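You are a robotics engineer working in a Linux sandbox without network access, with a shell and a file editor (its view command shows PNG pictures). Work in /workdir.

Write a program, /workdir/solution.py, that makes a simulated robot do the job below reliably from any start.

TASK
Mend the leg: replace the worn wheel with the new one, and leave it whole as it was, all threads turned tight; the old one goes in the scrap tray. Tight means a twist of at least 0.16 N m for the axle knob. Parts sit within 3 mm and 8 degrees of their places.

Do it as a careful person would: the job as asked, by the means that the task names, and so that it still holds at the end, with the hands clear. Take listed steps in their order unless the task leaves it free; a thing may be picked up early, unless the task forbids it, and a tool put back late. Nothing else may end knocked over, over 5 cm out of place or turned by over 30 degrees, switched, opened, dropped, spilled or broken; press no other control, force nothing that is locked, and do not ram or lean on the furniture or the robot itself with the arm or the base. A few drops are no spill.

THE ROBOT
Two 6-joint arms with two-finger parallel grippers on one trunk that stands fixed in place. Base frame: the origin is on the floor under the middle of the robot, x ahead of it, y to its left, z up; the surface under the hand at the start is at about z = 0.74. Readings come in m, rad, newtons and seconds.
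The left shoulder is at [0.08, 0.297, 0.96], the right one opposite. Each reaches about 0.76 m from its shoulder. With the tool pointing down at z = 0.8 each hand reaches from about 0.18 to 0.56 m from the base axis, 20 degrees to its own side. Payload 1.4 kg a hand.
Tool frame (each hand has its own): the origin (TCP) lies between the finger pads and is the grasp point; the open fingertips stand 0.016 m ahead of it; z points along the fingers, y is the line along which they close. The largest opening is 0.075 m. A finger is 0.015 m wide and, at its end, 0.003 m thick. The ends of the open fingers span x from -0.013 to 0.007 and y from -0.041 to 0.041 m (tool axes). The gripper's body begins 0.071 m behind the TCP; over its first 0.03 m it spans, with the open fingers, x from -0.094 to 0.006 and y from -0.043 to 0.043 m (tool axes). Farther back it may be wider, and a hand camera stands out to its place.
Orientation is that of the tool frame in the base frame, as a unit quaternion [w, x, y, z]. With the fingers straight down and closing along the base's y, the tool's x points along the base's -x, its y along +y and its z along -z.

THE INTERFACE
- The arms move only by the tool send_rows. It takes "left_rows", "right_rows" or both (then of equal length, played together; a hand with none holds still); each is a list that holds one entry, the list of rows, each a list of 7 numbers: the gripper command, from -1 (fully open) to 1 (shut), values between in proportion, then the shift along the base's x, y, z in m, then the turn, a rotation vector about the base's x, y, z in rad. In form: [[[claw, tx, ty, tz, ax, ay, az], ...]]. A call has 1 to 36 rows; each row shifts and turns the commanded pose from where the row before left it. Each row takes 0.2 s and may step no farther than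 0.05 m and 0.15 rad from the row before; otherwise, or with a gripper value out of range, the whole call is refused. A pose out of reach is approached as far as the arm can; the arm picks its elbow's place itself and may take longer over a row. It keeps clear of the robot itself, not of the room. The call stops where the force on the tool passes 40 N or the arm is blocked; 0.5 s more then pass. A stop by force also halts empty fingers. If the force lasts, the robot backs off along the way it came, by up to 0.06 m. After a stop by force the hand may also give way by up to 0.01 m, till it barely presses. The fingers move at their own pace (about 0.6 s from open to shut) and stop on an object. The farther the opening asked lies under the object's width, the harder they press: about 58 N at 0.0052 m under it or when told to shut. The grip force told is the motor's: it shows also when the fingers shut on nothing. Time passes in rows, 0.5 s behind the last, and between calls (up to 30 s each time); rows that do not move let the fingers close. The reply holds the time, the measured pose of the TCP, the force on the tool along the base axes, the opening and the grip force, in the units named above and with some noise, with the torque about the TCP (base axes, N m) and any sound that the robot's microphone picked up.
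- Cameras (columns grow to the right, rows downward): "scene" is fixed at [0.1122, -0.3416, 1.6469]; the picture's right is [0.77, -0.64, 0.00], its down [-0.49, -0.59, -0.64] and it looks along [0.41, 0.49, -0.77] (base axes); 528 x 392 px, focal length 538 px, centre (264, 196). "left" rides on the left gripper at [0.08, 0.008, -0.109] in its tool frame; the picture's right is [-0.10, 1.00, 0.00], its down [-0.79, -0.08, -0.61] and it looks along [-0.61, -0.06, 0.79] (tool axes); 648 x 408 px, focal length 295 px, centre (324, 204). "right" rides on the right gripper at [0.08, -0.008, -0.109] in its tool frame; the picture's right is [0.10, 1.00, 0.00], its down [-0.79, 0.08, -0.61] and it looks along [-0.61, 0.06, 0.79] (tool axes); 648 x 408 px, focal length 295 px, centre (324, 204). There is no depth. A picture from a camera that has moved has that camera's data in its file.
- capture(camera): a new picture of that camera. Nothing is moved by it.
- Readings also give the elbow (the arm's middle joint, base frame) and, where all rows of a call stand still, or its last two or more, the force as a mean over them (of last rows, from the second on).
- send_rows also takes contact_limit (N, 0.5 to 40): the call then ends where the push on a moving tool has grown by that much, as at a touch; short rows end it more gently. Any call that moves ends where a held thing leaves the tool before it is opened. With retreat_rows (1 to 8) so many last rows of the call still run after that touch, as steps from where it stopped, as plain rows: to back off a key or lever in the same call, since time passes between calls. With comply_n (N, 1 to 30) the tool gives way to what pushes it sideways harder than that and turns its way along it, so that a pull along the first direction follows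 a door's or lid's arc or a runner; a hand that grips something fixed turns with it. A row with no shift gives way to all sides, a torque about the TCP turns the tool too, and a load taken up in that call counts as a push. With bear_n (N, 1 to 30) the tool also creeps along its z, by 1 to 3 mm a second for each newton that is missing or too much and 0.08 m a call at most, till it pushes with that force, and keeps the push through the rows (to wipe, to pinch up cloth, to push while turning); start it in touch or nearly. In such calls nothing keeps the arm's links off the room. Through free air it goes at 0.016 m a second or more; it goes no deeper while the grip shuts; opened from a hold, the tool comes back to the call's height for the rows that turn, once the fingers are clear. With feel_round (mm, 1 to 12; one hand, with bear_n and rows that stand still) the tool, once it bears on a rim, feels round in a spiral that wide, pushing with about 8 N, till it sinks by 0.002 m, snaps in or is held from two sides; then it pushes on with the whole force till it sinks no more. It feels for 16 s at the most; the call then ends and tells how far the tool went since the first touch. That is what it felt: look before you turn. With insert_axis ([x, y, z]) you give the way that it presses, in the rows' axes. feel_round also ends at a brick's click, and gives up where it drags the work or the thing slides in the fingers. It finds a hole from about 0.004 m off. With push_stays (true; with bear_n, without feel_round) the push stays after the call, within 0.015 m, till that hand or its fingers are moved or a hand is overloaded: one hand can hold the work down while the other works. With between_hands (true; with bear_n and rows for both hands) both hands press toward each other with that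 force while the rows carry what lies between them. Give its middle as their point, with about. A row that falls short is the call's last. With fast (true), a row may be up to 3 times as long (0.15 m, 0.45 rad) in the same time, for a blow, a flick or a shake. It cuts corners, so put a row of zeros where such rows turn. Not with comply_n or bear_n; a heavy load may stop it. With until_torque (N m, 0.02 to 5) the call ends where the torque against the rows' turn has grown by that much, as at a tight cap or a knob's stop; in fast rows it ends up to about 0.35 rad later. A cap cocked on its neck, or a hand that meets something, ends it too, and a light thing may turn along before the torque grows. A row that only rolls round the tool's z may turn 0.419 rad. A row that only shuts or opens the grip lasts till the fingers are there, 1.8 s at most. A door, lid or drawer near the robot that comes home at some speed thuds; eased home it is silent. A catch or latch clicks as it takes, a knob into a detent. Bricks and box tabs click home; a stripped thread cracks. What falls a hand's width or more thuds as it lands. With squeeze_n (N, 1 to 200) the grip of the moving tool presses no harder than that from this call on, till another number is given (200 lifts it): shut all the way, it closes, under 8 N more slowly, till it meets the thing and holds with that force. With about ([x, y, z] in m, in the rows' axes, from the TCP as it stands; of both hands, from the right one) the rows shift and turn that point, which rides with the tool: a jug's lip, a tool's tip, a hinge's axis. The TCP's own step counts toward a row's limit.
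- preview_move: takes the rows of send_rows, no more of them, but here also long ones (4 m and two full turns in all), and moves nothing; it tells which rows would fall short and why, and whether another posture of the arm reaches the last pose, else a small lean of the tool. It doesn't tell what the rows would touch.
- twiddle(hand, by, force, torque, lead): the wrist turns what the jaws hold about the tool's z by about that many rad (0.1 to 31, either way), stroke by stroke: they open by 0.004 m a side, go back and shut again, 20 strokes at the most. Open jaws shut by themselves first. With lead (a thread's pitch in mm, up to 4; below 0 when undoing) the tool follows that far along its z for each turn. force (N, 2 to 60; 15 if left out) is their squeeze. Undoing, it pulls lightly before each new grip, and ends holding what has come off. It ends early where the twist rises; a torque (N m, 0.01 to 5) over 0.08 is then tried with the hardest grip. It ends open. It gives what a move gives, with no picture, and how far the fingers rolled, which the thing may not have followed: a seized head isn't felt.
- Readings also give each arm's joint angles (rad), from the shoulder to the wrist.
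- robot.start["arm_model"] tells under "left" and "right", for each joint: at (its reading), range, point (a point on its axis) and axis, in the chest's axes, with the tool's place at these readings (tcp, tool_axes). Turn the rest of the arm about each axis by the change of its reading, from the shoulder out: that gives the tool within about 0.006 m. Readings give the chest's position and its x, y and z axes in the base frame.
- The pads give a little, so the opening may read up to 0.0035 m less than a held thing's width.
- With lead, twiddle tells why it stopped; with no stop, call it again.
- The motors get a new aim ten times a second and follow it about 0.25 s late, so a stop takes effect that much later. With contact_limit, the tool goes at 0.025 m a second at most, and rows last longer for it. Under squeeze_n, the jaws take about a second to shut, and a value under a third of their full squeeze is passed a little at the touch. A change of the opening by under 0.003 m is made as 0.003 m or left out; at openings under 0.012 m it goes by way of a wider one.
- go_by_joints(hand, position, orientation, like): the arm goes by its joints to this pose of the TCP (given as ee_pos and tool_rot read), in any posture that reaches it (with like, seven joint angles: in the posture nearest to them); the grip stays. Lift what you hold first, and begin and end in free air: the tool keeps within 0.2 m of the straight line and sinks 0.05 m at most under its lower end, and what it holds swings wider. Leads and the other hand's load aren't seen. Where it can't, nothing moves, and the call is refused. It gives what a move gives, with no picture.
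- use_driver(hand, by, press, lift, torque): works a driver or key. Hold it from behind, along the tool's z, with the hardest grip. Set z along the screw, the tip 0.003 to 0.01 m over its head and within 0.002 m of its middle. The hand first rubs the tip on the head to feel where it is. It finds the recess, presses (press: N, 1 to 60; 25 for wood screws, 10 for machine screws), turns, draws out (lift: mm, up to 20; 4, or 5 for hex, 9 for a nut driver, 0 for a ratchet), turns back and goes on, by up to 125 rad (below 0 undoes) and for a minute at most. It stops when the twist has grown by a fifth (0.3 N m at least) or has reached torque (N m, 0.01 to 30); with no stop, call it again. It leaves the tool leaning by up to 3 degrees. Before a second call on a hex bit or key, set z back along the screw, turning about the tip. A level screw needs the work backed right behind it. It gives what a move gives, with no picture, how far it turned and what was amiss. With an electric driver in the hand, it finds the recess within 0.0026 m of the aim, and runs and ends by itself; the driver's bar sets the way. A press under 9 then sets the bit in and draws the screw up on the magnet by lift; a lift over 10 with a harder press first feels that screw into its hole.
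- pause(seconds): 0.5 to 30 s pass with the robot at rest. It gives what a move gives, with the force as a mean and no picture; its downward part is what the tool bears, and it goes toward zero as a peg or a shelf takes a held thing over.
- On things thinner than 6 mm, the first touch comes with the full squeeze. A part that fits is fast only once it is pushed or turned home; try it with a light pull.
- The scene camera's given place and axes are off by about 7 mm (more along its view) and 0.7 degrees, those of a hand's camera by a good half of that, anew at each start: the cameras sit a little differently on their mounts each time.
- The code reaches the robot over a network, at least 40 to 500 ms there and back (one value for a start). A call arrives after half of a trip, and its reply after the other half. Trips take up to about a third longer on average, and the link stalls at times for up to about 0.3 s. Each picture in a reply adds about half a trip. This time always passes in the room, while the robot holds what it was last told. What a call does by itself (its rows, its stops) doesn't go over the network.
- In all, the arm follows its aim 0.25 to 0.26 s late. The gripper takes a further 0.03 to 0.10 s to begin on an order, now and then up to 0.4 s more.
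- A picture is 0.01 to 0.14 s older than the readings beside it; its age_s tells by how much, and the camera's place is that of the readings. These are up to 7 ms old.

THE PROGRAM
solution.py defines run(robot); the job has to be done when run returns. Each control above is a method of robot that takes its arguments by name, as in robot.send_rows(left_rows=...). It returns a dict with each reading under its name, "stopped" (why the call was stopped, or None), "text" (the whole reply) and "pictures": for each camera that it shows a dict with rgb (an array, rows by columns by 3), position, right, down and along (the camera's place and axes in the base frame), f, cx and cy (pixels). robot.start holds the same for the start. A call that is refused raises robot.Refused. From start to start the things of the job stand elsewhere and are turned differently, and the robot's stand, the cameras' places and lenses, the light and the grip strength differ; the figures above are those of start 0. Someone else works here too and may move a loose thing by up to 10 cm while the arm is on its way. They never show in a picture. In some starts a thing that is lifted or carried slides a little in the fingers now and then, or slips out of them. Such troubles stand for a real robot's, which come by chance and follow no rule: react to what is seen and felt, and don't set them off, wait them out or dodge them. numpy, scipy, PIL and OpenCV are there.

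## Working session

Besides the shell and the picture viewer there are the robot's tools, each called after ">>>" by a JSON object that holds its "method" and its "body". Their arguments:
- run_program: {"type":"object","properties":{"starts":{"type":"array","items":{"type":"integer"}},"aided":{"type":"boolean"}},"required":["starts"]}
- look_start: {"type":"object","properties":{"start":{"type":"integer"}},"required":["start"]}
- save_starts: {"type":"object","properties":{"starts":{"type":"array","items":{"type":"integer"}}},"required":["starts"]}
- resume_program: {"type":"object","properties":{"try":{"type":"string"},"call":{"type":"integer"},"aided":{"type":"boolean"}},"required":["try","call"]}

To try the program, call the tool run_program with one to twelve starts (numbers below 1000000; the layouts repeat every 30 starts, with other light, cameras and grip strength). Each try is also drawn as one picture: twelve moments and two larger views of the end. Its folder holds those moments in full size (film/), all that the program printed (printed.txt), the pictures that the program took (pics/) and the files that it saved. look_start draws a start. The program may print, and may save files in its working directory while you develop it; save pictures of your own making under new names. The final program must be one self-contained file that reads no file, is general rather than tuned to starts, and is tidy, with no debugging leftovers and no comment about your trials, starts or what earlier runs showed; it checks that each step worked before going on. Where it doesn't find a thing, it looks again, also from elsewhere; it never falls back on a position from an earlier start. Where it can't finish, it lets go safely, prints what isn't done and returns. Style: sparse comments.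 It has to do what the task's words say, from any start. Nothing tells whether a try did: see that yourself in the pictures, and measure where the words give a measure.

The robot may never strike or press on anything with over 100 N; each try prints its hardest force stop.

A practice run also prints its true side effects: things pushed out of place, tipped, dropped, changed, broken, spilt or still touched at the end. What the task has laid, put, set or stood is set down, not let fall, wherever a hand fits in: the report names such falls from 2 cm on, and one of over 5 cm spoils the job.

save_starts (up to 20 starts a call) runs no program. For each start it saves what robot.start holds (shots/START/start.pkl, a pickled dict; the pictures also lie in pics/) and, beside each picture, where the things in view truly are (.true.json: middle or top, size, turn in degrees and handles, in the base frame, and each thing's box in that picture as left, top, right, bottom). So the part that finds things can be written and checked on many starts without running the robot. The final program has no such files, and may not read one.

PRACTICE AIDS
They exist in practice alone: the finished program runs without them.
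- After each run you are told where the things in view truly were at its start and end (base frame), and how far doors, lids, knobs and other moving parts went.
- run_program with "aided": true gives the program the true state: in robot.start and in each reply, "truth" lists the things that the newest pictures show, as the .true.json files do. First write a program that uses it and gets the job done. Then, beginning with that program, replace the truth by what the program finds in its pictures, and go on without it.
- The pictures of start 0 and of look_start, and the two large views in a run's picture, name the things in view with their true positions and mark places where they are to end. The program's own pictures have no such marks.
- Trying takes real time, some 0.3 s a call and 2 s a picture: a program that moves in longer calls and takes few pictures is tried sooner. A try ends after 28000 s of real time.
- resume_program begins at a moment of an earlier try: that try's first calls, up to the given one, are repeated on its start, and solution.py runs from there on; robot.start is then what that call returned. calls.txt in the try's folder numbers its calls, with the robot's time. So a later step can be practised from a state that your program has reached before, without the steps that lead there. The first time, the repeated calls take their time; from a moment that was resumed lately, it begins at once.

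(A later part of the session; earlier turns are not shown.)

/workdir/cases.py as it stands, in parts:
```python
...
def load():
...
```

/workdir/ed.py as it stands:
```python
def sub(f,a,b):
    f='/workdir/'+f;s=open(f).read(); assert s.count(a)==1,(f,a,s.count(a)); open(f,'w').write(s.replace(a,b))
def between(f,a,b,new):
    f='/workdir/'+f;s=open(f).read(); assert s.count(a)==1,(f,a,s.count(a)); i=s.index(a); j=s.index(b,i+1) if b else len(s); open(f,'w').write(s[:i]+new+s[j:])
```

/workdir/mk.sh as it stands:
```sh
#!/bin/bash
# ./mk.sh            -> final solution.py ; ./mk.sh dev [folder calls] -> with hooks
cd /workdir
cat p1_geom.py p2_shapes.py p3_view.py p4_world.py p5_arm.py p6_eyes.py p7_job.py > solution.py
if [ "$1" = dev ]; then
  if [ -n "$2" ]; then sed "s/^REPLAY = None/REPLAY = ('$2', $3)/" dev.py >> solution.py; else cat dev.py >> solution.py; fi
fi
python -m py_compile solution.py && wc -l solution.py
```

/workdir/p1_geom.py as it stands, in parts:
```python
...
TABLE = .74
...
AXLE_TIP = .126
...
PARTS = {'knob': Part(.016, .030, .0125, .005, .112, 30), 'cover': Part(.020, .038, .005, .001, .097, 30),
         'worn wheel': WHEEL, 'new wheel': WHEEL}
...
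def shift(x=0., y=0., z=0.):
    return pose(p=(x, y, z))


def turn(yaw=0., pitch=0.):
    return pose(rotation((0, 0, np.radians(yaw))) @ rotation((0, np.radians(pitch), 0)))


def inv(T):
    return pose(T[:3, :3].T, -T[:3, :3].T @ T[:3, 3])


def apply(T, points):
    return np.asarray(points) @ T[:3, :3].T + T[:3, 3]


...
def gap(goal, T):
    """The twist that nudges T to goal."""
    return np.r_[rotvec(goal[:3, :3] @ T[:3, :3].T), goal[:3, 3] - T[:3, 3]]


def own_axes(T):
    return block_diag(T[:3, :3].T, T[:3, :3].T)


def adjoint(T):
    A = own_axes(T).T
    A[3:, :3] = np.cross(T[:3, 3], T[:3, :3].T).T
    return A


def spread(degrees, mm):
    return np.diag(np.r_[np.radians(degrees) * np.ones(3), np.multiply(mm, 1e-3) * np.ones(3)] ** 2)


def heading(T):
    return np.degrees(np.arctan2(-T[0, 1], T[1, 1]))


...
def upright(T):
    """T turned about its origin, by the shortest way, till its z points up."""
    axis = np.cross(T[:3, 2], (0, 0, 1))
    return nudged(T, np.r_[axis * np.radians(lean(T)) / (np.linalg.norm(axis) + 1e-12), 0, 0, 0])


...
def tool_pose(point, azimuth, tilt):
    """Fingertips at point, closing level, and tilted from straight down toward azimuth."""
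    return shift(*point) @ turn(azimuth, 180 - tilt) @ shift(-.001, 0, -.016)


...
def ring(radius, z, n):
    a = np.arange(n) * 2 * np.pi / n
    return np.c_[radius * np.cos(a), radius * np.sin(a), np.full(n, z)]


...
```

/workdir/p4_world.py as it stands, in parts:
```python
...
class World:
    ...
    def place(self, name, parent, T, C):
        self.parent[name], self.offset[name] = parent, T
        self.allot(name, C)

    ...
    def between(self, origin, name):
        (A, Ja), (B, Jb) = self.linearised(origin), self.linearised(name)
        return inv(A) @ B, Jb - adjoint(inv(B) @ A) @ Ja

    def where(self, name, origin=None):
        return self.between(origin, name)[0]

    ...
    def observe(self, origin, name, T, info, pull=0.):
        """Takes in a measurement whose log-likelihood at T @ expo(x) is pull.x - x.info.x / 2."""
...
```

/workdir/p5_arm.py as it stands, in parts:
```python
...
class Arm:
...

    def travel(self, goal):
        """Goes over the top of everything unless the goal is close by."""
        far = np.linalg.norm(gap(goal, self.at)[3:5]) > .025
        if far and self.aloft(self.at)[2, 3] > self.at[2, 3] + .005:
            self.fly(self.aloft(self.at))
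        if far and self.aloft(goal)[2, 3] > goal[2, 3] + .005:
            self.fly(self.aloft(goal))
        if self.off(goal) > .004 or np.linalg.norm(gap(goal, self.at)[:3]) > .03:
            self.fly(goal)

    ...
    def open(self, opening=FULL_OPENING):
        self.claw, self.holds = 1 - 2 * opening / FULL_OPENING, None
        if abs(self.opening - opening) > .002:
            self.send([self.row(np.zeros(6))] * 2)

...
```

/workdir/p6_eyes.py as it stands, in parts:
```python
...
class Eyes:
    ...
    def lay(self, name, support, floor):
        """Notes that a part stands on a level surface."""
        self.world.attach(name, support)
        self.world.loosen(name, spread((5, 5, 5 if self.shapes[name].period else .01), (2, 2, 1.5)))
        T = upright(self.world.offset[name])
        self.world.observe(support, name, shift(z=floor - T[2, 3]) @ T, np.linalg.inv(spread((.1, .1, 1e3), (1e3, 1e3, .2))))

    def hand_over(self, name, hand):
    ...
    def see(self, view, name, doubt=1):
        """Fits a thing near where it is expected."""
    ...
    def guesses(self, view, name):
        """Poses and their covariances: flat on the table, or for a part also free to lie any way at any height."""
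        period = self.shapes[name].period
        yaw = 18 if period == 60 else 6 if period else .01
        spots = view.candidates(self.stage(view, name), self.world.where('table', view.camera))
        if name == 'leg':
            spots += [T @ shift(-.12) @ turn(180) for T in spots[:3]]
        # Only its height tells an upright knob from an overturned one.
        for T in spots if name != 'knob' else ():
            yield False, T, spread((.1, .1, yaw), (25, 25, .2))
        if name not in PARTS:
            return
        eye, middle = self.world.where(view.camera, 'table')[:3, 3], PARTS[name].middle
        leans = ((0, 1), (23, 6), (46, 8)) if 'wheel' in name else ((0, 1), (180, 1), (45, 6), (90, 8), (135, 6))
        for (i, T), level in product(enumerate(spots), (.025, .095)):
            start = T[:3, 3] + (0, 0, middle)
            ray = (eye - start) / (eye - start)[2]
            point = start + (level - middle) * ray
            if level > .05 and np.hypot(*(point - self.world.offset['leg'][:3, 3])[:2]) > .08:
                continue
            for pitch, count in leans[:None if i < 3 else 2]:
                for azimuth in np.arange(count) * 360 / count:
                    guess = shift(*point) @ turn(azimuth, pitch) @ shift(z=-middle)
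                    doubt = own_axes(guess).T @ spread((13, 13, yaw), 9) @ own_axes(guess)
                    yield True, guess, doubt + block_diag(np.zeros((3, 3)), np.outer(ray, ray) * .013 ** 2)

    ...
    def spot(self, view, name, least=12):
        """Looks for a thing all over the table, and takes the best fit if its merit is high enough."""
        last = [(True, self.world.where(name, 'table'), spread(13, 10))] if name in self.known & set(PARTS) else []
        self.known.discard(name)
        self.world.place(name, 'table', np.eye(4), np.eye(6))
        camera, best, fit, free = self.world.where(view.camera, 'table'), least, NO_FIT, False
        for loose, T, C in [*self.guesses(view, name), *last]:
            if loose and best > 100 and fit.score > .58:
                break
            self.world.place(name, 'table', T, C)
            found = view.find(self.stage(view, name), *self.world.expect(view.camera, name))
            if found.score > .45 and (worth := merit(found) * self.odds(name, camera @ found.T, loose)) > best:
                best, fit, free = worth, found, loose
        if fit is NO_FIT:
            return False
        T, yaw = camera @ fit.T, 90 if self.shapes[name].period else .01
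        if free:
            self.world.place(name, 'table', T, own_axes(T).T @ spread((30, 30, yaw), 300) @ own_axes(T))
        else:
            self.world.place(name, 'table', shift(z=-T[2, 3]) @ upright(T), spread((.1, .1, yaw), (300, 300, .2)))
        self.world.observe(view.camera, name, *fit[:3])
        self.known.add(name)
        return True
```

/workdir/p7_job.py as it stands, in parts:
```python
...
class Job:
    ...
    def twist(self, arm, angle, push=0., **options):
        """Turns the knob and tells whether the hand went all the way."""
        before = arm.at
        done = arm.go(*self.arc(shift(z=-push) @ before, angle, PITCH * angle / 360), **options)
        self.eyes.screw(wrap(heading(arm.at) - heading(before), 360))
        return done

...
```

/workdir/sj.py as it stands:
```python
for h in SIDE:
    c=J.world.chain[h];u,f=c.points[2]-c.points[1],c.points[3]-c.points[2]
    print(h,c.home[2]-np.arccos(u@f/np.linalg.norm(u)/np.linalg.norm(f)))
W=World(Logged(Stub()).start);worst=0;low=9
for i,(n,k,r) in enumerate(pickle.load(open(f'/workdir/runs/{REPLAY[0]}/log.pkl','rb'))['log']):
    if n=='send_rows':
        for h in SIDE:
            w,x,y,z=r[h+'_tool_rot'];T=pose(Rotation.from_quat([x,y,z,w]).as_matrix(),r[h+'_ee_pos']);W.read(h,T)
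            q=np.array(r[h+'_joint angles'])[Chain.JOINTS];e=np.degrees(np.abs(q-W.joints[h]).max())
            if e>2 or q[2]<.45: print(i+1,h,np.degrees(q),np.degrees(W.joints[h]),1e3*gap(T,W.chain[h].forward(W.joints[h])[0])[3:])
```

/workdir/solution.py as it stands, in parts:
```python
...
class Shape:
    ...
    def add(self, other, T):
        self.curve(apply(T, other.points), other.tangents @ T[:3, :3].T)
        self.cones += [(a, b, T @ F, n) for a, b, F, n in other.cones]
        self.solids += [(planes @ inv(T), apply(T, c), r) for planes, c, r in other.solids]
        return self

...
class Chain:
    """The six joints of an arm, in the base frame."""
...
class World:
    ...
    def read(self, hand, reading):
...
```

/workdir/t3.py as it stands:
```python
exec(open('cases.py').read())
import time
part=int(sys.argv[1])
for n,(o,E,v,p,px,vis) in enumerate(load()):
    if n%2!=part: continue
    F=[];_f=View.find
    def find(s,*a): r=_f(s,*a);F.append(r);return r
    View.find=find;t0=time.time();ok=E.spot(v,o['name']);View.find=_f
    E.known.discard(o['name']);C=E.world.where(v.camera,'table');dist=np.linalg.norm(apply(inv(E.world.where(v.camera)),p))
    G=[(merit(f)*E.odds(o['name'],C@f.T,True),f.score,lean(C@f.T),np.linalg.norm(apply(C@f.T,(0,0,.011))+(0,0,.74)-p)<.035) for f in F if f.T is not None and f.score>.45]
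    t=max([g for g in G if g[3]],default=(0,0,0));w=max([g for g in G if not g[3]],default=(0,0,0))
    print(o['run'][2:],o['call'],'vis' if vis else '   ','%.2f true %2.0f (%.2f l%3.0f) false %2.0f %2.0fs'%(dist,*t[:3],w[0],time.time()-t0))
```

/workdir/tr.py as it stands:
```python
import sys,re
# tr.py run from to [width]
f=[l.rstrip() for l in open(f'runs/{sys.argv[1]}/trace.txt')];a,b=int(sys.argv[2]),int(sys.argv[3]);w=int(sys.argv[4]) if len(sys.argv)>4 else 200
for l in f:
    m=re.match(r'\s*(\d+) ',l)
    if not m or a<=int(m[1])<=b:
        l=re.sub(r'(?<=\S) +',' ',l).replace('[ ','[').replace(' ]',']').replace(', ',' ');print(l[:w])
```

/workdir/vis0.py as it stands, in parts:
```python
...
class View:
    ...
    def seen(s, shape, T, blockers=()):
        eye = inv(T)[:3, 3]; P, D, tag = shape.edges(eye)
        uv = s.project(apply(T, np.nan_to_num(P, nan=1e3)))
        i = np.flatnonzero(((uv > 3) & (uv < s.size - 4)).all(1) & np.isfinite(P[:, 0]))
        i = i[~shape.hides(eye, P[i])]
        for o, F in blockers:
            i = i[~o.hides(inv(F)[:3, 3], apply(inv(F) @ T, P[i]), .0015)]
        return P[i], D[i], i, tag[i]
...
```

```bash
cd /workdir && grep -E "^ *[0-9]+ +(carry|tighten|review|mount|set_down|refind|take|screw_down|->)" runs/030_start108/trace.txt | sed 's/  */ /g' | awk '{printf "%s; ", $0}' | cut -c1-1500; echo; grep -c "regrip" runs/030_start108/trace.txt runs/030_start100/trace.txt; python tr.py 030_start107 255 283 200 | cut -c1-200 | head -50
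```

```text
 12 carry knob table ;  12 -> knob 2 False left 22 36;  12 -> knob 2 False left 22 36;  12 take left knob ; 243 set_down left ; 262 carry cover table ; 262 -> cover 2 False left 20 36; 262 -> cover 2 False left 20 36; 262 take left cover ; 279 set_down left ; 298 carry worn wheel tray ; 298 -> worn wheel 2 False left 20 36; 298 -> worn wheel 2 True right 34 36; 300 take right worn wheel ; 315 set_down right tray ; 335 carry new wheel leg ; 335 -> new wheel 2 False left 8 66; 335 -> new wheel 2 True left 20 36; 337 take left new wheel ; 352 mount left ; 395 carry cover leg ; 395 -> cover 2 False left 8 66; 395 -> cover 2 True left 20 36; 395 take left cover ; 411 mount left ; 443 tighten ; 443 carry knob leg ; 443 -> knob 2 False left 8 66; 443 -> knob 2 True left 20 36; 443 take left knob ; 459 mount left ; 484 -> knob 2 False left 20 36; 484 screw_down left ; 717 review ; 

runs/030_start108/trace.txt:71
runs/030_start100/trace.txt:36
255 l t400 n15 at [471.2 -35.7 943.4] az-39.3 lag [2.2 4.9 1.9] [0.7 1. 0.4] f [-2.7 1.8 -2.8] [0.0 -0.02 -0.01] w32.4
255 watch right
256 r t401 n2 at [300.5 -253.6 1016.8] az9.3 lag [2.1 -0.3 1.4] [0.3 0.4 0.] f [0.3 0.2 0.3] [-0.02 0.01 -0.02] w74.8
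257 r t404 n12 at [400.9 -207.9 973.6] az66.8 lag [-0.7 -0. 1.9] [-0.4 -0.1 -0.1] f [-2.7 0.9 -2.5] [0.01 -0.01 -0.02] w74.8
259 MISS l leg 0.27/16 innov [-5.4 2.5 0.2] [0. 0.1 -4.]
259 see l new wheel 0.56/160 innov [-0.4 -0.7 0.] [-0. 0.1 0.] | in leg [-6.8 -0.2 155.3] lean 1.3 yaw 83.2 inhand [14.7 0.1 43.4] | true [472. -33. 891.] tilt 1 yaw -114.0 est [475.4 -38.9 897.4] -35
261 see r leg 0.59/164 innov [3.2 3.5 0.5] [0.1 -0.1 -0.] | true [509. 23. 803.] tilt 0 yaw -118.0 est [471.7 -45.6 742.2] -118.7
261 see r new wheel 0.63/159 innov [-5.1 -6.6 -2.8] [0.4 0.6 0.4] | in leg [-3.3 -6.4 152.] lean 2.0 yaw 83.4 inhand [19. -0.5 44.5] | true [472. -33. 891.] tilt 1 yaw -114.0 est [469.5 -42.3 894.1] -
262 l t409 n1 at [472.2 -44.6 941.1] az-40.3 lag [0.7 2.1 2.9] [0.7 1.3 -0.1] f [-3.2 1.9 -3.0] [0.01 0.03 -0.01] w32.4
262 sink [0.472 -0.045 0.925] {'steer': True}
263 l t410 n2 at [473.8 -44.2 937.2] az-40.2 lag [1.7 1.7 0.3] [0.6 1.1 -0.1] f [-2.9 2.2 -1.7] [0.04 0.01 0.02] w32.4
264 l t411 n2 at [472.9 -43.6 929.] az-40.2 lag [0.6 1.9 -3.9] [0.7 1.3 -0.1] f [1.6 -1.9 -2.0] [0.03 0.01 0.02] w32.4
265 l t412 n1 at [472.8 -43.8 924.3] az-39.9 lag [0.4 1.1 -4.7] [0.4 0.4 0.1] f [0.9 -0.6 -1.0] [0.02 0.0 -0.04] w32.4
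267 see l leg 0.60/16 innov [0.6 6.3 0.4] [0.1 -0. -0.1] | true [509. 23. 803.] tilt 0 yaw -118.0 est [474.1 -49.6 742.2] -119.0
267 see l new wheel 0.57/162 innov [0.5 0.4 1.7] [-0.9 -0.3 -0.] | in leg [-1.5 -0.1 134.3] lean 0.6 yaw 83.1 inhand [14.8 0.1 43.5] | true [477. -37. 873.] tilt 0 yaw -114.0 est [475.4 -48.5 876.1] -
268 see r leg 0.55/131 innov [0.8 0.3 0.6] [-0. 0. 0.1] | true [509. 23. 803.] tilt 0 yaw -118.0 est [474.5 -49.9 741.8] -119.1
268 see r new wheel 0.62/156 innov [0.9 -1.2 0.3] [-0. 0.1 0.1] | in leg [-1.3 0.3 134.1] lean 0.6 yaw 83.2 inhand [14.8 0.1 43.6] | true [477. -37. 873.] tilt 0 yaw -114.0 est [475.4 -49. 876.] -35.9
268 sink [0.47 -0.046 0.911] {'steer': True}
269 l t415 n1 at [471.3 -45.2 919.6] az-39.9 lag [0.6 0.4 1.9] [0. -0. 0.2] f [5.5 -3.2 -1.1] [0.05 0.04 -0.03] w32.4
270 l t416 n1 at [469.1 -45.6 914.3] az-40.0 lag [-1.1 0.5 0.7] [0.1 0.3 0.2] f [0.7 -0.2 -3.3] [0.01 0.06 -0.03] w32.4
271 l t416 n1 at [470.3 -45.4 913.] az-40.2 lag [0.4 1.1 3.3] [-0.1 -0. 0.] f [3.1 -3.2 1.1] [0.03 0.06 0.03] w32.4
272 l t417 n1 at [469.7 -46.2 912.4] az-40.3 lag [-0.6 -0.4 6.7] [-0. -0.3 -0.1] f [2.0 0.4 0.8] [0.01 0.0 0.0] w32.4
273 l t418 n1 at [469.8 -45.9 911.7] az-40.3 lag [-0.3 0.3 10.] [-0.1 -0.4 -0.1] f [-1.9 2.0 0.6] [0.05 0.03 -0.01] w32.4
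274 l t419 n1 at [469.2 -45.7 912.5] az-40.3 lag [-0.9 0.4 3.8] [0. -0.2 -0.1] f [-4.1 2.6 -3.6] [-0.02 -0.02 0.01] w32.4
274 wiggle [0.47 -0.046 0.913]
275 l t422 n11 at [470.1 -45.9 904.4] az-40.1 lag [0.2 0.4 -1.1] [0. 0. 0.1] f [-1.3 1.2 -2.4] [0.01 0.01 -0.05] w32.4
276 l t422 n1 at [470.8 -45.2 902.7] az-40.1 lag [1. 1.3 -1.7] [0. 0. 0.1] f [-4.0 4.0 -3.5] [0.0 0.01 0.0] w32.4
276 sink [0.47 -0.046 0.833]
277 l t423 n1 at [470.4 -45.9 900.4] az-40.2 lag [0.2 -0.1 1.7] [-0.1 -0.1 -0.1] f [0.9 -1.3 -1.3] [0.08 0.07 0.04] w32.4
278 l t424 n1 at [470.2 -46. 899.3] az-40.2 lag [0. -0.1 4.7] [0. -0.1 -0.] f [1.7 -1.2 2.4] [0.03 0.1 -0.02] w32.4
279 l t425 n1 at [470.1 -45.8 899.2] az-40.1 lag [0.2 0.4 8.5] [-0.2 -0.3 0.1] f [1.9 0.2 2.8] [0.03 0.08 -0.04] w32.4
280 l t426 n1 at [470. -44.9 899.8] az-40.2 lag [0.2 1.4 2.1] [-0.1 -0.2 -0.] f [-0.3 -0.2 -1.5] [-0.01 0.01 0.04] w32.4
280 wiggle [0.47 -0.046 0.9]
281 l t428 n11 at [470. -45.8 891.8] az-40.3 lag [-0.3 0. -1.] [0.1 0.1 -0.2] f [-4.7 3.2 -2.6] [-0.02 0.03 -0.06] w32.4
282 l t429 n1 at [470. -46. 892.2] az-40.3 lag [-0.2 0.1 0.4] [0.1 0. -0.1] f [1.6 -0.9 0.1] [0.01 0.05 -0.01] w32.4
282 sink [0.47 -0.046 0.833]
283 l t430 n1 at [470. -46. 889.4] az-40.3 lag [0.1 0.1 1.1] [-0.1 -0.1 -0.1] f [4.4 -4.3 -0.6] [0.04 0.07 -0.02] w32.4
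```

```bash
cd /workdir && python tr.py 030_start103 183 232 200 | grep -v " t[0-9]* n" | cut -c1-200 | head -50
```

```text
185 see r cover 0.60/72 innov [0.6 0.3 0.1] [0. 0. 0.] | in leg [-66.7 -175.9 0.1] lean 0.0 yaw 22.0 | true [302. -23. 740.] tilt 0 yaw -64.0 est [302.2 -18.7 740.] -66.6
185 carry worn wheel tray
185 -> worn wheel 2 False right 12 66
185 -> worn wheel 2 True right 22 36
185 withdraw left
185 take right worn wheel
185 grasp right worn wheel
185 approach right worn wheel [0.002 -0.005 0.046]
190 see r leg 0.57/242 innov [-1.1 0.2 0.1] [-0. 0.1 -0.1] | true [477. -16. 803.] tilt 0 yaw -89.0 est [479.6 -81.1 739.8] -88.5
190 see r worn wheel 0.57/139 innov [-0. -0. -0.1] [-0.1 0. -0.2] | in leg [-0. 0. 57.] lean 0.0 yaw 0.8 | true [478. -83. 797.] tilt 0 yaw -89.0 est [479.6 -81.1 796.8] -87.7
193 see r leg 0.52/248 innov [-0.8 -0.3 0.2] [-0.1 0. -0.] | true [477. -16. 803.] tilt 0 yaw -89.0 est [479.5 -81.1 739.7] -88.5
193 see r worn wheel 0.55/158 innov [-0.1 -0.1 0.1] [-0.2 -0.1 1.9] | in leg [-0. -0. 57.] lean 0.1 yaw 2.9 | true [478. -83. 797.] tilt 0 yaw -89.0 est [479.5 -81.1 796.7] -85.6
196 see r leg 0.50/240 innov [-0.3 -0.5 -0.] [-0.1 0. -0.1] | true [477. -16. 803.] tilt 0 yaw -89.0 est [479.5 -81.1 739.8] -88.5
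196 see r worn wheel 0.54/150 innov [-0. -0.1 -0.] [-0.1 -0.1 -0.2] | in leg [-0. -0. 57.] lean 0.1 yaw 2.5 | true [478. -83. 797.] tilt 0 yaw -89.0 est [479.5 -81.1 796.7] -86.1
197 clasp right worn wheel
198 draw_up right
199 >> ['stopped in row 3 (right hand): the held thing left the tool; the commanded pose is now the measured one']
199 refind right worn wheel
201 withdraw left
201 watch right
204 see r worn wheel 0.50/161 innov [0.4 0.1 -35.8] [-0. -0.2 0.7] | in leg [0. 0. 55.9] lean 0.0 yaw 2.4 | true [478. -83. 797.] tilt 0 yaw -87.0 est [479.5 -81.1 795.7] -86.2
204 -> worn wheel 2 False right 12 66
204 -> worn wheel 2 True right 22 36
204 withdraw left
204 take right worn wheel
204 grasp right worn wheel
204 approach right worn wheel [0.002 -0.005 0.046]
208 see r leg 0.56/237 innov [-1.2 -0.1 0.8] [0.1 -0. 0.] | true [477. -16. 803.] tilt 0 yaw -89.0 est [479.4 -81.2 739.8] -88.5
208 see r worn wheel 0.53/129 innov [-0. -0.1 0.5] [0. 0.1 3.1] | in leg [-0. -0. 56.] lean 0.0 yaw 2.3 | true [478. -83. 797.] tilt 0 yaw -87.0 est [479.4 -81.2 795.7] -86.2
211 see r leg 0.52/249 innov [-0.2 -0.5 0.5] [-0. -0.1 -0.1] | true [477. -16. 803.] tilt 0 yaw -89.0 est [479.4 -81.1 739.8] -88.5
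211 see r worn wheel 0.53/151 innov [-0.1 -0.2 0.2] [-0.1 0. -1.9] | in leg [-0. -0. 56.] lean 0.0 yaw 4.0 | true [478. -83. 797.] tilt 0 yaw -87.0 est [479.4 -81.1 795.8] -84.5
214 see r leg 0.47/227 innov [0.2 -0. 0.3] [-0. -0. -0.1] | true [477. -16. 803.] tilt 0 yaw -89.0 est [479.4 -81.1 739.8] -88.5
214 see r worn wheel 0.52/149 innov [0. -0.2 0.2] [-0.1 0.1 -0.1] | in leg [-0. -0. 56.1] lean 0.1 yaw 3.9 | true [478. -83. 797.] tilt 0 yaw -87.0 est [479.4 -81.1 795.9] -84.6
215 clasp right worn wheel
216 draw_up right
217 >> ['stopped in row 2 (right hand): the held thing left the tool; the commanded pose is now the measured one']
217 refind right worn wheel
219 withdraw left
219 watch right
222 see r worn wheel 0.48/158 innov [0.4 0.2 -35.6] [-0. -0.2 0.1] | in leg [0. 0. 56.1] lean 0.0 yaw 1.2 | true [478. -83. 797.] tilt 0 yaw -86.0 est [479.4 -81.2 795.9] -87.3
222 -> worn wheel 2 False right 12 66
222 -> worn wheel 2 True right 22 36
222 withdraw left
222 take right worn wheel
222 grasp right worn wheel
222 approach right worn wheel [0.002 -0.005 0.046]
226 see r leg 0.54/232 innov [-0.7 -0.1 0.8] [0. -0. 0.] | true [477. -16. 803.] tilt 0 yaw -89.0 est [479.3 -81.2 739.9] -88.5
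226 see r worn wheel 0.55/132 innov [-0. -0.1 0.3] [-0. 0.1 1.8] | in leg [-0. 0. 56.1] lean 0.0 yaw -0.0 | true [478. -83. 797.] tilt 0 yaw -86.0 est [479.3 -81.2 795.9] -88.5
229 see r leg 0.52/250 innov [-0.3 -0.2 0.5] [-0. -0.1 -0.] | true [477. -16. 803.] tilt 0 yaw -89.0 est [479.2 -81.1 739.8] -88.5
229 see r worn wheel 0.53/154 innov [-0. -0.2 0.3] [-0.2 0.1 1.8] | in leg [-0. -0. 56.2] lean 0.0 yaw 1.3 | true [478. -83. 797.] tilt 0 yaw -86.0 est [479.3 -81.1 796.] -87.2
```

```bash
cd /workdir && (python tr.py 030_start103 194 199 220; python tr.py 030_start103 212 217 220; python tr.py 030_start103 227 236 220) | grep " t[0-9]* n\|inhand" | cut -c1-220; grep -l "held thing left" runs/0{18,22,26,30}_*/trace.txt; grep -h -B2 "held thing left" runs/0{17,18,22,26,30}_*/trace.txt | sed 's/  */ /g' | cut -c1-200
```

```text
194 r t329 n1 at [475.4 -82.6 844.5] az29.8 lag [-0. 1.5 1.3] [0. -0.3 -0.6] f [-0.3 0.4 0.2] [0.0 0.03 0.01] w54.1 {'contact_limit': 9}
197 r t332 n1 at [475.5 -83.5 844.2] az30.0 lag [0.2 0.2 1.] [-0.1 -0. -0.1] f [-1.7 -1.5 -0.2] [0.01 0.0 -0.03] w54.1
198 r t333 n3 at [475.4 -82.8 844.3] az30.2 lag [-0.1 1.1 1.1] [-0. -0.1 0.2] f [-1.1 -0.3 1.2] [0.0 0.0 -0.01] w31.6 {'squeeze_n': 55}
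212 r t352 n1 at [476.7 -83. 846.] az29.0 lag [1.6 0.6 3.6] [0.2 -0.3 -0.2] f [-0.5 0.5 0.8] [-0.02 0.04 -0.05] w54.1 {'contact_limit': 9}
215 r t356 n1 at [475.4 -83.5 842.] az29.0 lag [0.2 0.4 -0.4] [0.2 -0.3 -0.1] f [3.5 1.8 -0.5] [-0.01 0.02 -0.01] w54.1
216 r t357 n3 at [474.4 -83.6 841.9] az29.4 lag [-0.8 0.3 -0.5] [0. 0. 0.3] f [-1.4 0.0 0.7] [0.01 0.03 0.02] w31.5 {'squeeze_n': 55}
227 r t372 n2 at [474.2 -83.6 876.9] az26.5 lag [-0.6 -0.3 4.4] [0. -0.2 0.1] f [0.2 0.2 1.0] [0.01 0.05 0.02] w53.6
230 r t376 n1 at [474. -84.2 846.2] az27.5 lag [-0.8 -0.9 3.6] [-0.1 -0.1 -0.2] f [1.1 0.4 1.6] [-0.05 0.06 0.01] w53.6 {'contact_limit': 9}
233 r t379 n1 at [474.3 -82.7 842.5] az28.5 lag [-0.6 0.9 0.] [0.2 0.1 0.1] f [2.2 1.7 0.8] [-0.03 0.04 0.0] w53.6
234 r t381 n3 at [475.2 -83. 841.4] az28.5 lag [0.3 0.4 -1.2] [0.1 -0.2 0.1] f [-0.2 1.0 0.8] [-0.04 -0.01 0.0] w31.5 {'squeeze_n': 55}
235 r t385 n5 at [474.3 -83.1 923.6] az28.5 lag [-1. -0. -9.8] [-0.6 1.5 0.1] f [0.0 0.2 -2.6] [0.02 0.01 0.01] w31.3 {'contact_limit': 10}
runs/018_start11/trace.txt
runs/018_start17/trace.txt
runs/022_start13/trace.txt
runs/022_start21/trace.txt
runs/026_start40/trace.txt
runs/026_start51/trace.txt
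runs/030_start103/trace.txt
187 r t407 n3 at [ 516.5 12.6 881.5] az-19.4 lag [-0.4 1.8 -0.8] [ 0.3 0. 0.2] f [0.5, 0.7, 0.1] [-0.06, 0.1, 0.02] w31.8 {'squeeze_n': 55}
187 twist right 118.907 
188 >> ['stopped in row 17 (right hand): the held thing left the tool; the commanded pose is now the measured one']
--
200 r t371 n3 at [ 387.4 97.2 843.4] az50.5 lag [ 0.1 0.8 -0.4] [ 0.1 0.2 0. ] f [-1.3, -1.8, -0.4] [0.0, 0.01, -0.01] w32.4 {'squeeze_n': 55}
200 draw_up right 
201 >> ['stopped in row 4 (right hand): the held thing left the tool; the commanded pose is now the measured one']
--
196 r t325 n3 at [467.4 -40.7 844.5] az32.5 lag [ 0.1 -0. -0. ] [ 0.2 0.1 0. ] f [0.0, 0.1, 0.3] [-0.02, 0.03, 0.01] w32.0 {'squeeze_n': 55}
196 draw_up right 
197 >> ['stopped in row 4 (right hand): the held thing left the tool; the commanded pose is now the measured one']
--
252 mount left 
253 l t402 n6 at [ 536.4 268.2 934.4] az-4.3 lag [-1.1 1.5 -3.4] [ 0.1 1.5 -0.1] f [-4.3, 0.8, -2.7] [0.01, -0.01, 0.02] w32.0 
254 >> ['stopped in row 8 (left hand): the held thing left the tool; the commanded pose is now the measured one']
--
174 >> ['stops so far: 1, the hardest at 40 N']
174 r t313 n11 at [297.6 -23.7 915.1] az48.9 lag [-1.1 -1.7 -2.8] [-0.1 0.4 -0.3] f [-0.5, 1.1, -0.9] [0.0, 0.01, -0.04] w37.4 
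175 >> ['heard: thud', 'stops so far: 1, the hardest at 40 N', 'stopped in row 5 (right hand): the held thing left the tool; the commanded pose is now the measured one']
--
242 l t419 n2 at [ 494.7 226.5 810.8] az-9.5 lag [-7.4 1.3 -9.7] [ 0.2 1.9 -0.1] f [1.7, -0.3, -2.4] [0.01, 0.05, 0.02] w33.2 
242 mount left 
243 >> ['stopped in row 4 (left hand): the held thing left the tool; the commanded pose is now the measured one']
--
179 r t304 n1 at [455.8 -59.5 914.6] az32.2 lag [-0.8 -0.9 -3.3] [-0.2 0.4 0. ] f [-1.7, -0.8, -1.5] [0.01, 0.02, 0.0] w39.0 
180 r t307 n11 at [276.5 -23.4 918.2] az51.6 lag [-1.1 -0.5 0.2] [-0.1 0.1 -0.1] f [0.6, 0.9, 0.4] [-0.01, 0.0, -0.02] w39.0 
181 >> ['stopped in row 6 (right hand): the held thing left the tool; the commanded pose is now the measured one']
--
288 set_down right table 
288 free_spot right [] 
290 >> ['heard: thud', 'stopped in row 5 (right hand): the held thing left the tool; the commanded pose is now the measured one']
--
322 r t558 n2 at [ 304.3 -165.7 790.2] az32.0 lag [ 0.1 -0.1 -2.8] [-0.2 0.1 -0. ] f [0.9, -0.5, -0.6] [-0.01, 0.0, -0.02] w38.6 
322 mount right 
323 >> ['heard: thud', 'stopped in row 6 (right hand): the held thing left the tool; the commanded pose is now the measured one']
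--
198 r t333 n3 at [475.4 -82.8 844.3] az30.2 lag [-0.1 1.1 1.1] [-0. -0.1 0.2] f [-1.1, -0.3, 1.2] [0.0, 0.0, -0.01] w31.6 {'squeeze_n': 55}
198 draw_up right 
199 >> ['stopped in row 3 (right hand): the held thing left the tool; the commanded pose is now the measured one']
--
216 r t357 n3 at [474.4 -83.6 841.9] az29.4 lag [-0.8 0.3 -0.5] [ 0. 0. 0.3] f [-1.4, 0.0, 0.7] [0.01, 0.03, 0.02] w31.5 {'squeeze_n': 55}
216 draw_up right 
217 >> ['stopped in row 2 (right hand): the held thing left the tool; the commanded pose is now the measured one']
```

```bash
cd /workdir && python - <<'EOF'
import pickle,numpy as np
for run,cs in (('030_start103',(198,199,216,217,234,235)),('018_start11',(200,201)),('018_start17',(196,197)),('030_start105',range(195,204))):
    L=pickle.load(open(f'runs/{run}/log.pkl','rb'))['log']
    for c in cs:
        n,k,r=L[c-1]
        if n=='send_rows' and 'right_rows' in k: print(run,c,r['time_s'],r['right_ee_pos'],r['right_force'],r['right_width'],r['right_gripper_force'],[a for a in k if 'rows' not in a])
EOF
```

```text
030_start103 198 333.1 [0.4744, -0.0843, 0.845] [-1.1, -0.3, 1.2] 0.0316 53.4 ['squeeze_n']
030_start103 199 334.9 [0.4735, -0.0837, 0.8726] [-2.7, 0.0, 0.0] 0.0071 52.8 ['contact_limit']
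030_start103 216 357.0 [0.473, -0.0844, 0.8432] [-1.4, 0.0, 0.7] 0.0315 52.7 ['squeeze_n']
030_start103 217 358.5 [0.473, -0.0848, 0.8625] [0.3, 0.4, -0.3] 0.0077 53.3 ['contact_limit']
030_start103 234 380.6 [0.4748, -0.085, 0.8425] [-0.2, 1.0, 0.8] 0.0315 52.4 ['squeeze_n']
030_start103 235 384.9 [0.4738, -0.0851, 0.9245] [0.0, 0.2, -2.6] 0.0313 52.9 ['contact_limit']
018_start11 200 371.0 [0.3925, 0.0888, 0.8435] [-1.3, -1.8, -0.4] 0.0324 55.5 ['squeeze_n']
018_start11 201 374.0 [0.3935, 0.0878, 0.8932] [-1.3, -1.5, -1.2] 0.0 42.4 ['contact_limit']
018_start17 196 325.0 [0.4749, -0.0319, 0.8503] [0.0, 0.1, 0.3] 0.032 50.6 ['squeeze_n']
018_start17 197 328.8 [0.4751, -0.0318, 0.9158] [1.7, 0.4, 0.0] 0.0 39.4 ['contact_limit']
030_start105 195 343.3 [0.4649, -0.0373, 0.8786] [-2.1, -0.8, 0.1] 0.0537 0.0 []
030_start105 198 347.7 [0.4652, -0.0375, 0.8499] [-1.3, -0.1, 1.2] 0.0537 0.0 ['contact_limit']
030_start105 201 351.1 [0.4639, -0.0377, 0.8451] [0.1, 0.4, -0.1] 0.0537 0.1 []
030_start105 202 351.9 [0.4648, -0.0366, 0.8449] [0.7, 0.3, 0.1] 0.0537 0.1 []
030_start105 203 352.9 [0.4639, -0.0345, 0.8441] [-0.8, -1.6, 1.1] 0.0537 0.1 []
```

```bash
cd /workdir; stat -c '%y %n' runs/030_start{100,101,105,110,111}/trace.txt sj.py t3.py | cut -c12-19,36-
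```

```text
04:22:57 runs/030_start100/trace.txt
04:21:59 runs/030_start101/trace.txt
04:23:43 runs/030_start105/trace.txt
04:25:19 runs/030_start110/trace.txt
04:23:14 runs/030_start111/trace.txt
07:22:41 sj.py
03:53:55 t3.py
```

```bash
cd /workdir
./mk.sh && awk 'length>125{print FILENAME": "FNR": "length}' solution.py; python -m pyflakes solution.py 2>&1 | head; python - <<'EOF'
import ast,re,collections
s=open('/workdir/solution.py').read();t=ast.parse(s)
names=[n.name for n in ast.walk(t) if isinstance(n,(ast.FunctionDef,ast.ClassDef))]+[x.id for n in t.body if isinstance(n,ast.Assign) for x in ast.walk(n.targets[0]) if isinstance(x,ast.Name)]
print([n for n in set(names) if len(re.findall(r'\b'+n+r'\b',s))<2])
print(collections.Counter(len(l)//5*5 for l in s.split('\n') if len(l)>=115))
EOF
```

```text
1503 solution.py
solution.py: 516: 126
solution.py: 739: 132
solution.py: 958: 128
solution.py: 1143: 127
python3.13: No module named pyflakes
['run']
Counter({115: 9, 125: 5, 120: 4, 130: 1})
```

```bash
cd /workdir && awk 'length>120{print FILENAME":"FNR": "$0}' p[1-7]_*.py
```

```text
p4_world.py:10:         self.home, self.limits, points, axes = (np.array(model[key])[self.JOINTS] for key in ('at', 'range', 'point', 'axis'))
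p4_world.py:65:             self.place(hand + ' camera', hand, mount, own_axes(mount).T @ spread(.25, (2.5, 2.5, 4.6)) @ own_axes(mount))
p5_arm.py:64:             size = max(np.linalg.norm(twist[:3]) / .09, np.linalg.norm(twist[3:]) / .022, *np.abs(joints - before)[:3] / .07) / pace
p5_arm.py:123:         load = apply(T @ self.world.offset[self.holds], ring(PARTS[self.holds].radius, 0, 12))[:, 2] if self.holds else []
p6_eyes.py:17:         self.world.place(name, 'leg', shift(z=height) @ turn(yaw), spread((.2, .2, yaw_doubt), (.15, .15, height_doubt)))
p6_eyes.py:25:         self.world.observe(support, name, shift(z=floor - T[2, 3]) @ T, np.linalg.inv(spread((.1, .1, 1e3), (1e3, 1e3, .2))))
p6_eyes.py:129:             if np.linalg.norm(gap(T, self.world.where(other, 'table'))[3:]) < .8 * min(PARTS[name].radius, PARTS[other].radius):
p7_job.py:46:                     poses += [tool_pose((x, y, z + PARTS[name].low - .01), azimuth + k * stroke, self.tilt) for k in (-1, 1)]
p7_job.py:68:         return shift(*point) @ shift(z=lift) @ turn(azimuth, pitch) @ shift(z=-part.middle) @ turn(-heading(grip)) @ grip
p7_job.py:156:             seen |= {name for name in names if self.eyes.see(view, name) or name == arm.holds and self.eyes.see(view, name, 3)}
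```

```bash
cd /workdir && python - <<'EOF'
from ed import *
sub('p4_world.py',"""        self.home, self.limits, points, axes = (np.array(model[key])[self.JOINTS] for key in ('at', 'range', 'point', 'axis'))
""","""        self.home, self.limits, points, axes = (np.array(model[key])[self.JOINTS]
                                                for key in ('at', 'range', 'point', 'axis'))
""")
sub('p4_world.py',"""            self.place(hand + ' camera', hand, mount, own_axes(mount).T @ spread(.25, (2.5, 2.5, 4.6)) @ own_axes(mount))
""","""            self.place(hand + ' camera', hand, mount, in_parent_axes(mount, spread(.25, (2.5, 2.5, 4.6))))
""")
sub('p1_geom.py',"""def adjoint(T):""","""def in_parent_axes(T, C):
    return own_axes(T).T @ C @ own_axes(T)


def adjoint(T):""")
sub('p6_eyes.py',"own_axes(guess).T @ spread((13, 13, yaw), 9) @ own_axes(guess)","in_parent_axes(guess, spread((13, 13, yaw), 9))")
sub('p6_eyes.py',"own_axes(T).T @ spread((30, 30, yaw), 300) @ own_axes(T)","in_parent_axes(T, spread((30, 30, yaw), 300))")
sub('p5_arm.py',"""            size = max(np.linalg.norm(twist[:3]) / .09, np.linalg.norm(twist[3:]) / .022, *np.abs(joints - before)[:3] / .07) / pace
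""","""            size = max(np.linalg.norm(twist[:3]) / .09, np.linalg.norm(twist[3:]) / .022,
                       *np.abs(joints - before)[:3] / .07) / pace
""")
between('p5_arm.py',"        load = apply(T @ self.world.offset","\n    def travel","""        lowest = T[2, 3] - .024
        if self.holds:
            lowest = min(lowest, *apply(T @ self.world.offset[self.holds], ring(PARTS[self.holds].radius, 0, 12))[:, 2])
        return shift(z=max(TABLE + AXLE_TIP + .028 - lowest, 0)) @ T
""")
sub('p6_eyes.py',"""        self.world.place(name, 'leg', shift(z=height) @ turn(yaw), spread((.2, .2, yaw_doubt), (.15, .15, height_doubt)))
""","""        doubt = spread((.2, .2, yaw_doubt), (.15, .15, height_doubt))
        self.world.place(name, 'leg', shift(z=height) @ turn(yaw), doubt)
""")
sub('p6_eyes.py',"""        T = upright(self.world.offset[name])
        self.world.observe(support, name, shift(z=floor - T[2, 3]) @ T, np.linalg.inv(spread((.1, .1, 1e3), (1e3, 1e3, .2))))
""","""        T, doubt = upright(self.world.offset[name]), spread((.1, .1, 1e3), (1e3, 1e3, .2))
        self.world.observe(support, name, shift(z=floor - T[2, 3]) @ T, np.linalg.inv(doubt))
""")
sub('p6_eyes.py',"""            if np.linalg.norm(gap(T, self.world.where(other, 'table'))[3:]) < .8 * min(PARTS[name].radius, PARTS[other].radius):
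""","""            apart = np.linalg.norm(gap(T, self.world.where(other, 'table'))[3:])
            if apart < .8 * min(PARTS[name].radius, PARTS[other].radius):
""")
sub('p7_job.py',"""                    poses += [tool_pose((x, y, z + PARTS[name].low - .01), azimuth + k * stroke, self.tilt) for k in (-1, 1)]
""","""                    poses += [tool_pose((x, y, z + PARTS[name].low - .01), azimuth + k * stroke, self.tilt)
                              for k in (-1, 1)]
""")
sub('p7_job.py',"""        return shift(*point) @ shift(z=lift) @ turn(azimuth, pitch) @ shift(z=-part.middle) @ turn(-heading(grip)) @ grip
""","""        middle = shift(*point) @ shift(z=lift) @ turn(azimuth, pitch)
        return middle @ shift(z=-part.middle) @ turn(-heading(grip)) @ grip
""")
sub('p7_job.py',"""            seen |= {name for name in names if self.eyes.see(view, name) or name == arm.holds and self.eyes.see(view, name, 3)}
""","""            for name in names:
                if self.eyes.see(view, name) or name == arm.holds and self.eyes.see(view, name, 3):
                    seen.add(name)
""")
EOF
./mk.sh dev; (python off.py 030_start110 700 & python off.py 030_start103 700; wait) 2>&1 | tail -12 | cut -c1-200; ./mk.sh; awk 'length>120' solution.py; mkdir -p old/v31 && cp p[1-7]_*.py solution.py old/v31/
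```

```text
1619 solution.py
calls 543 pics 105 misses 3
calls 542 pics 102 misses 10
1517 solution.py
```

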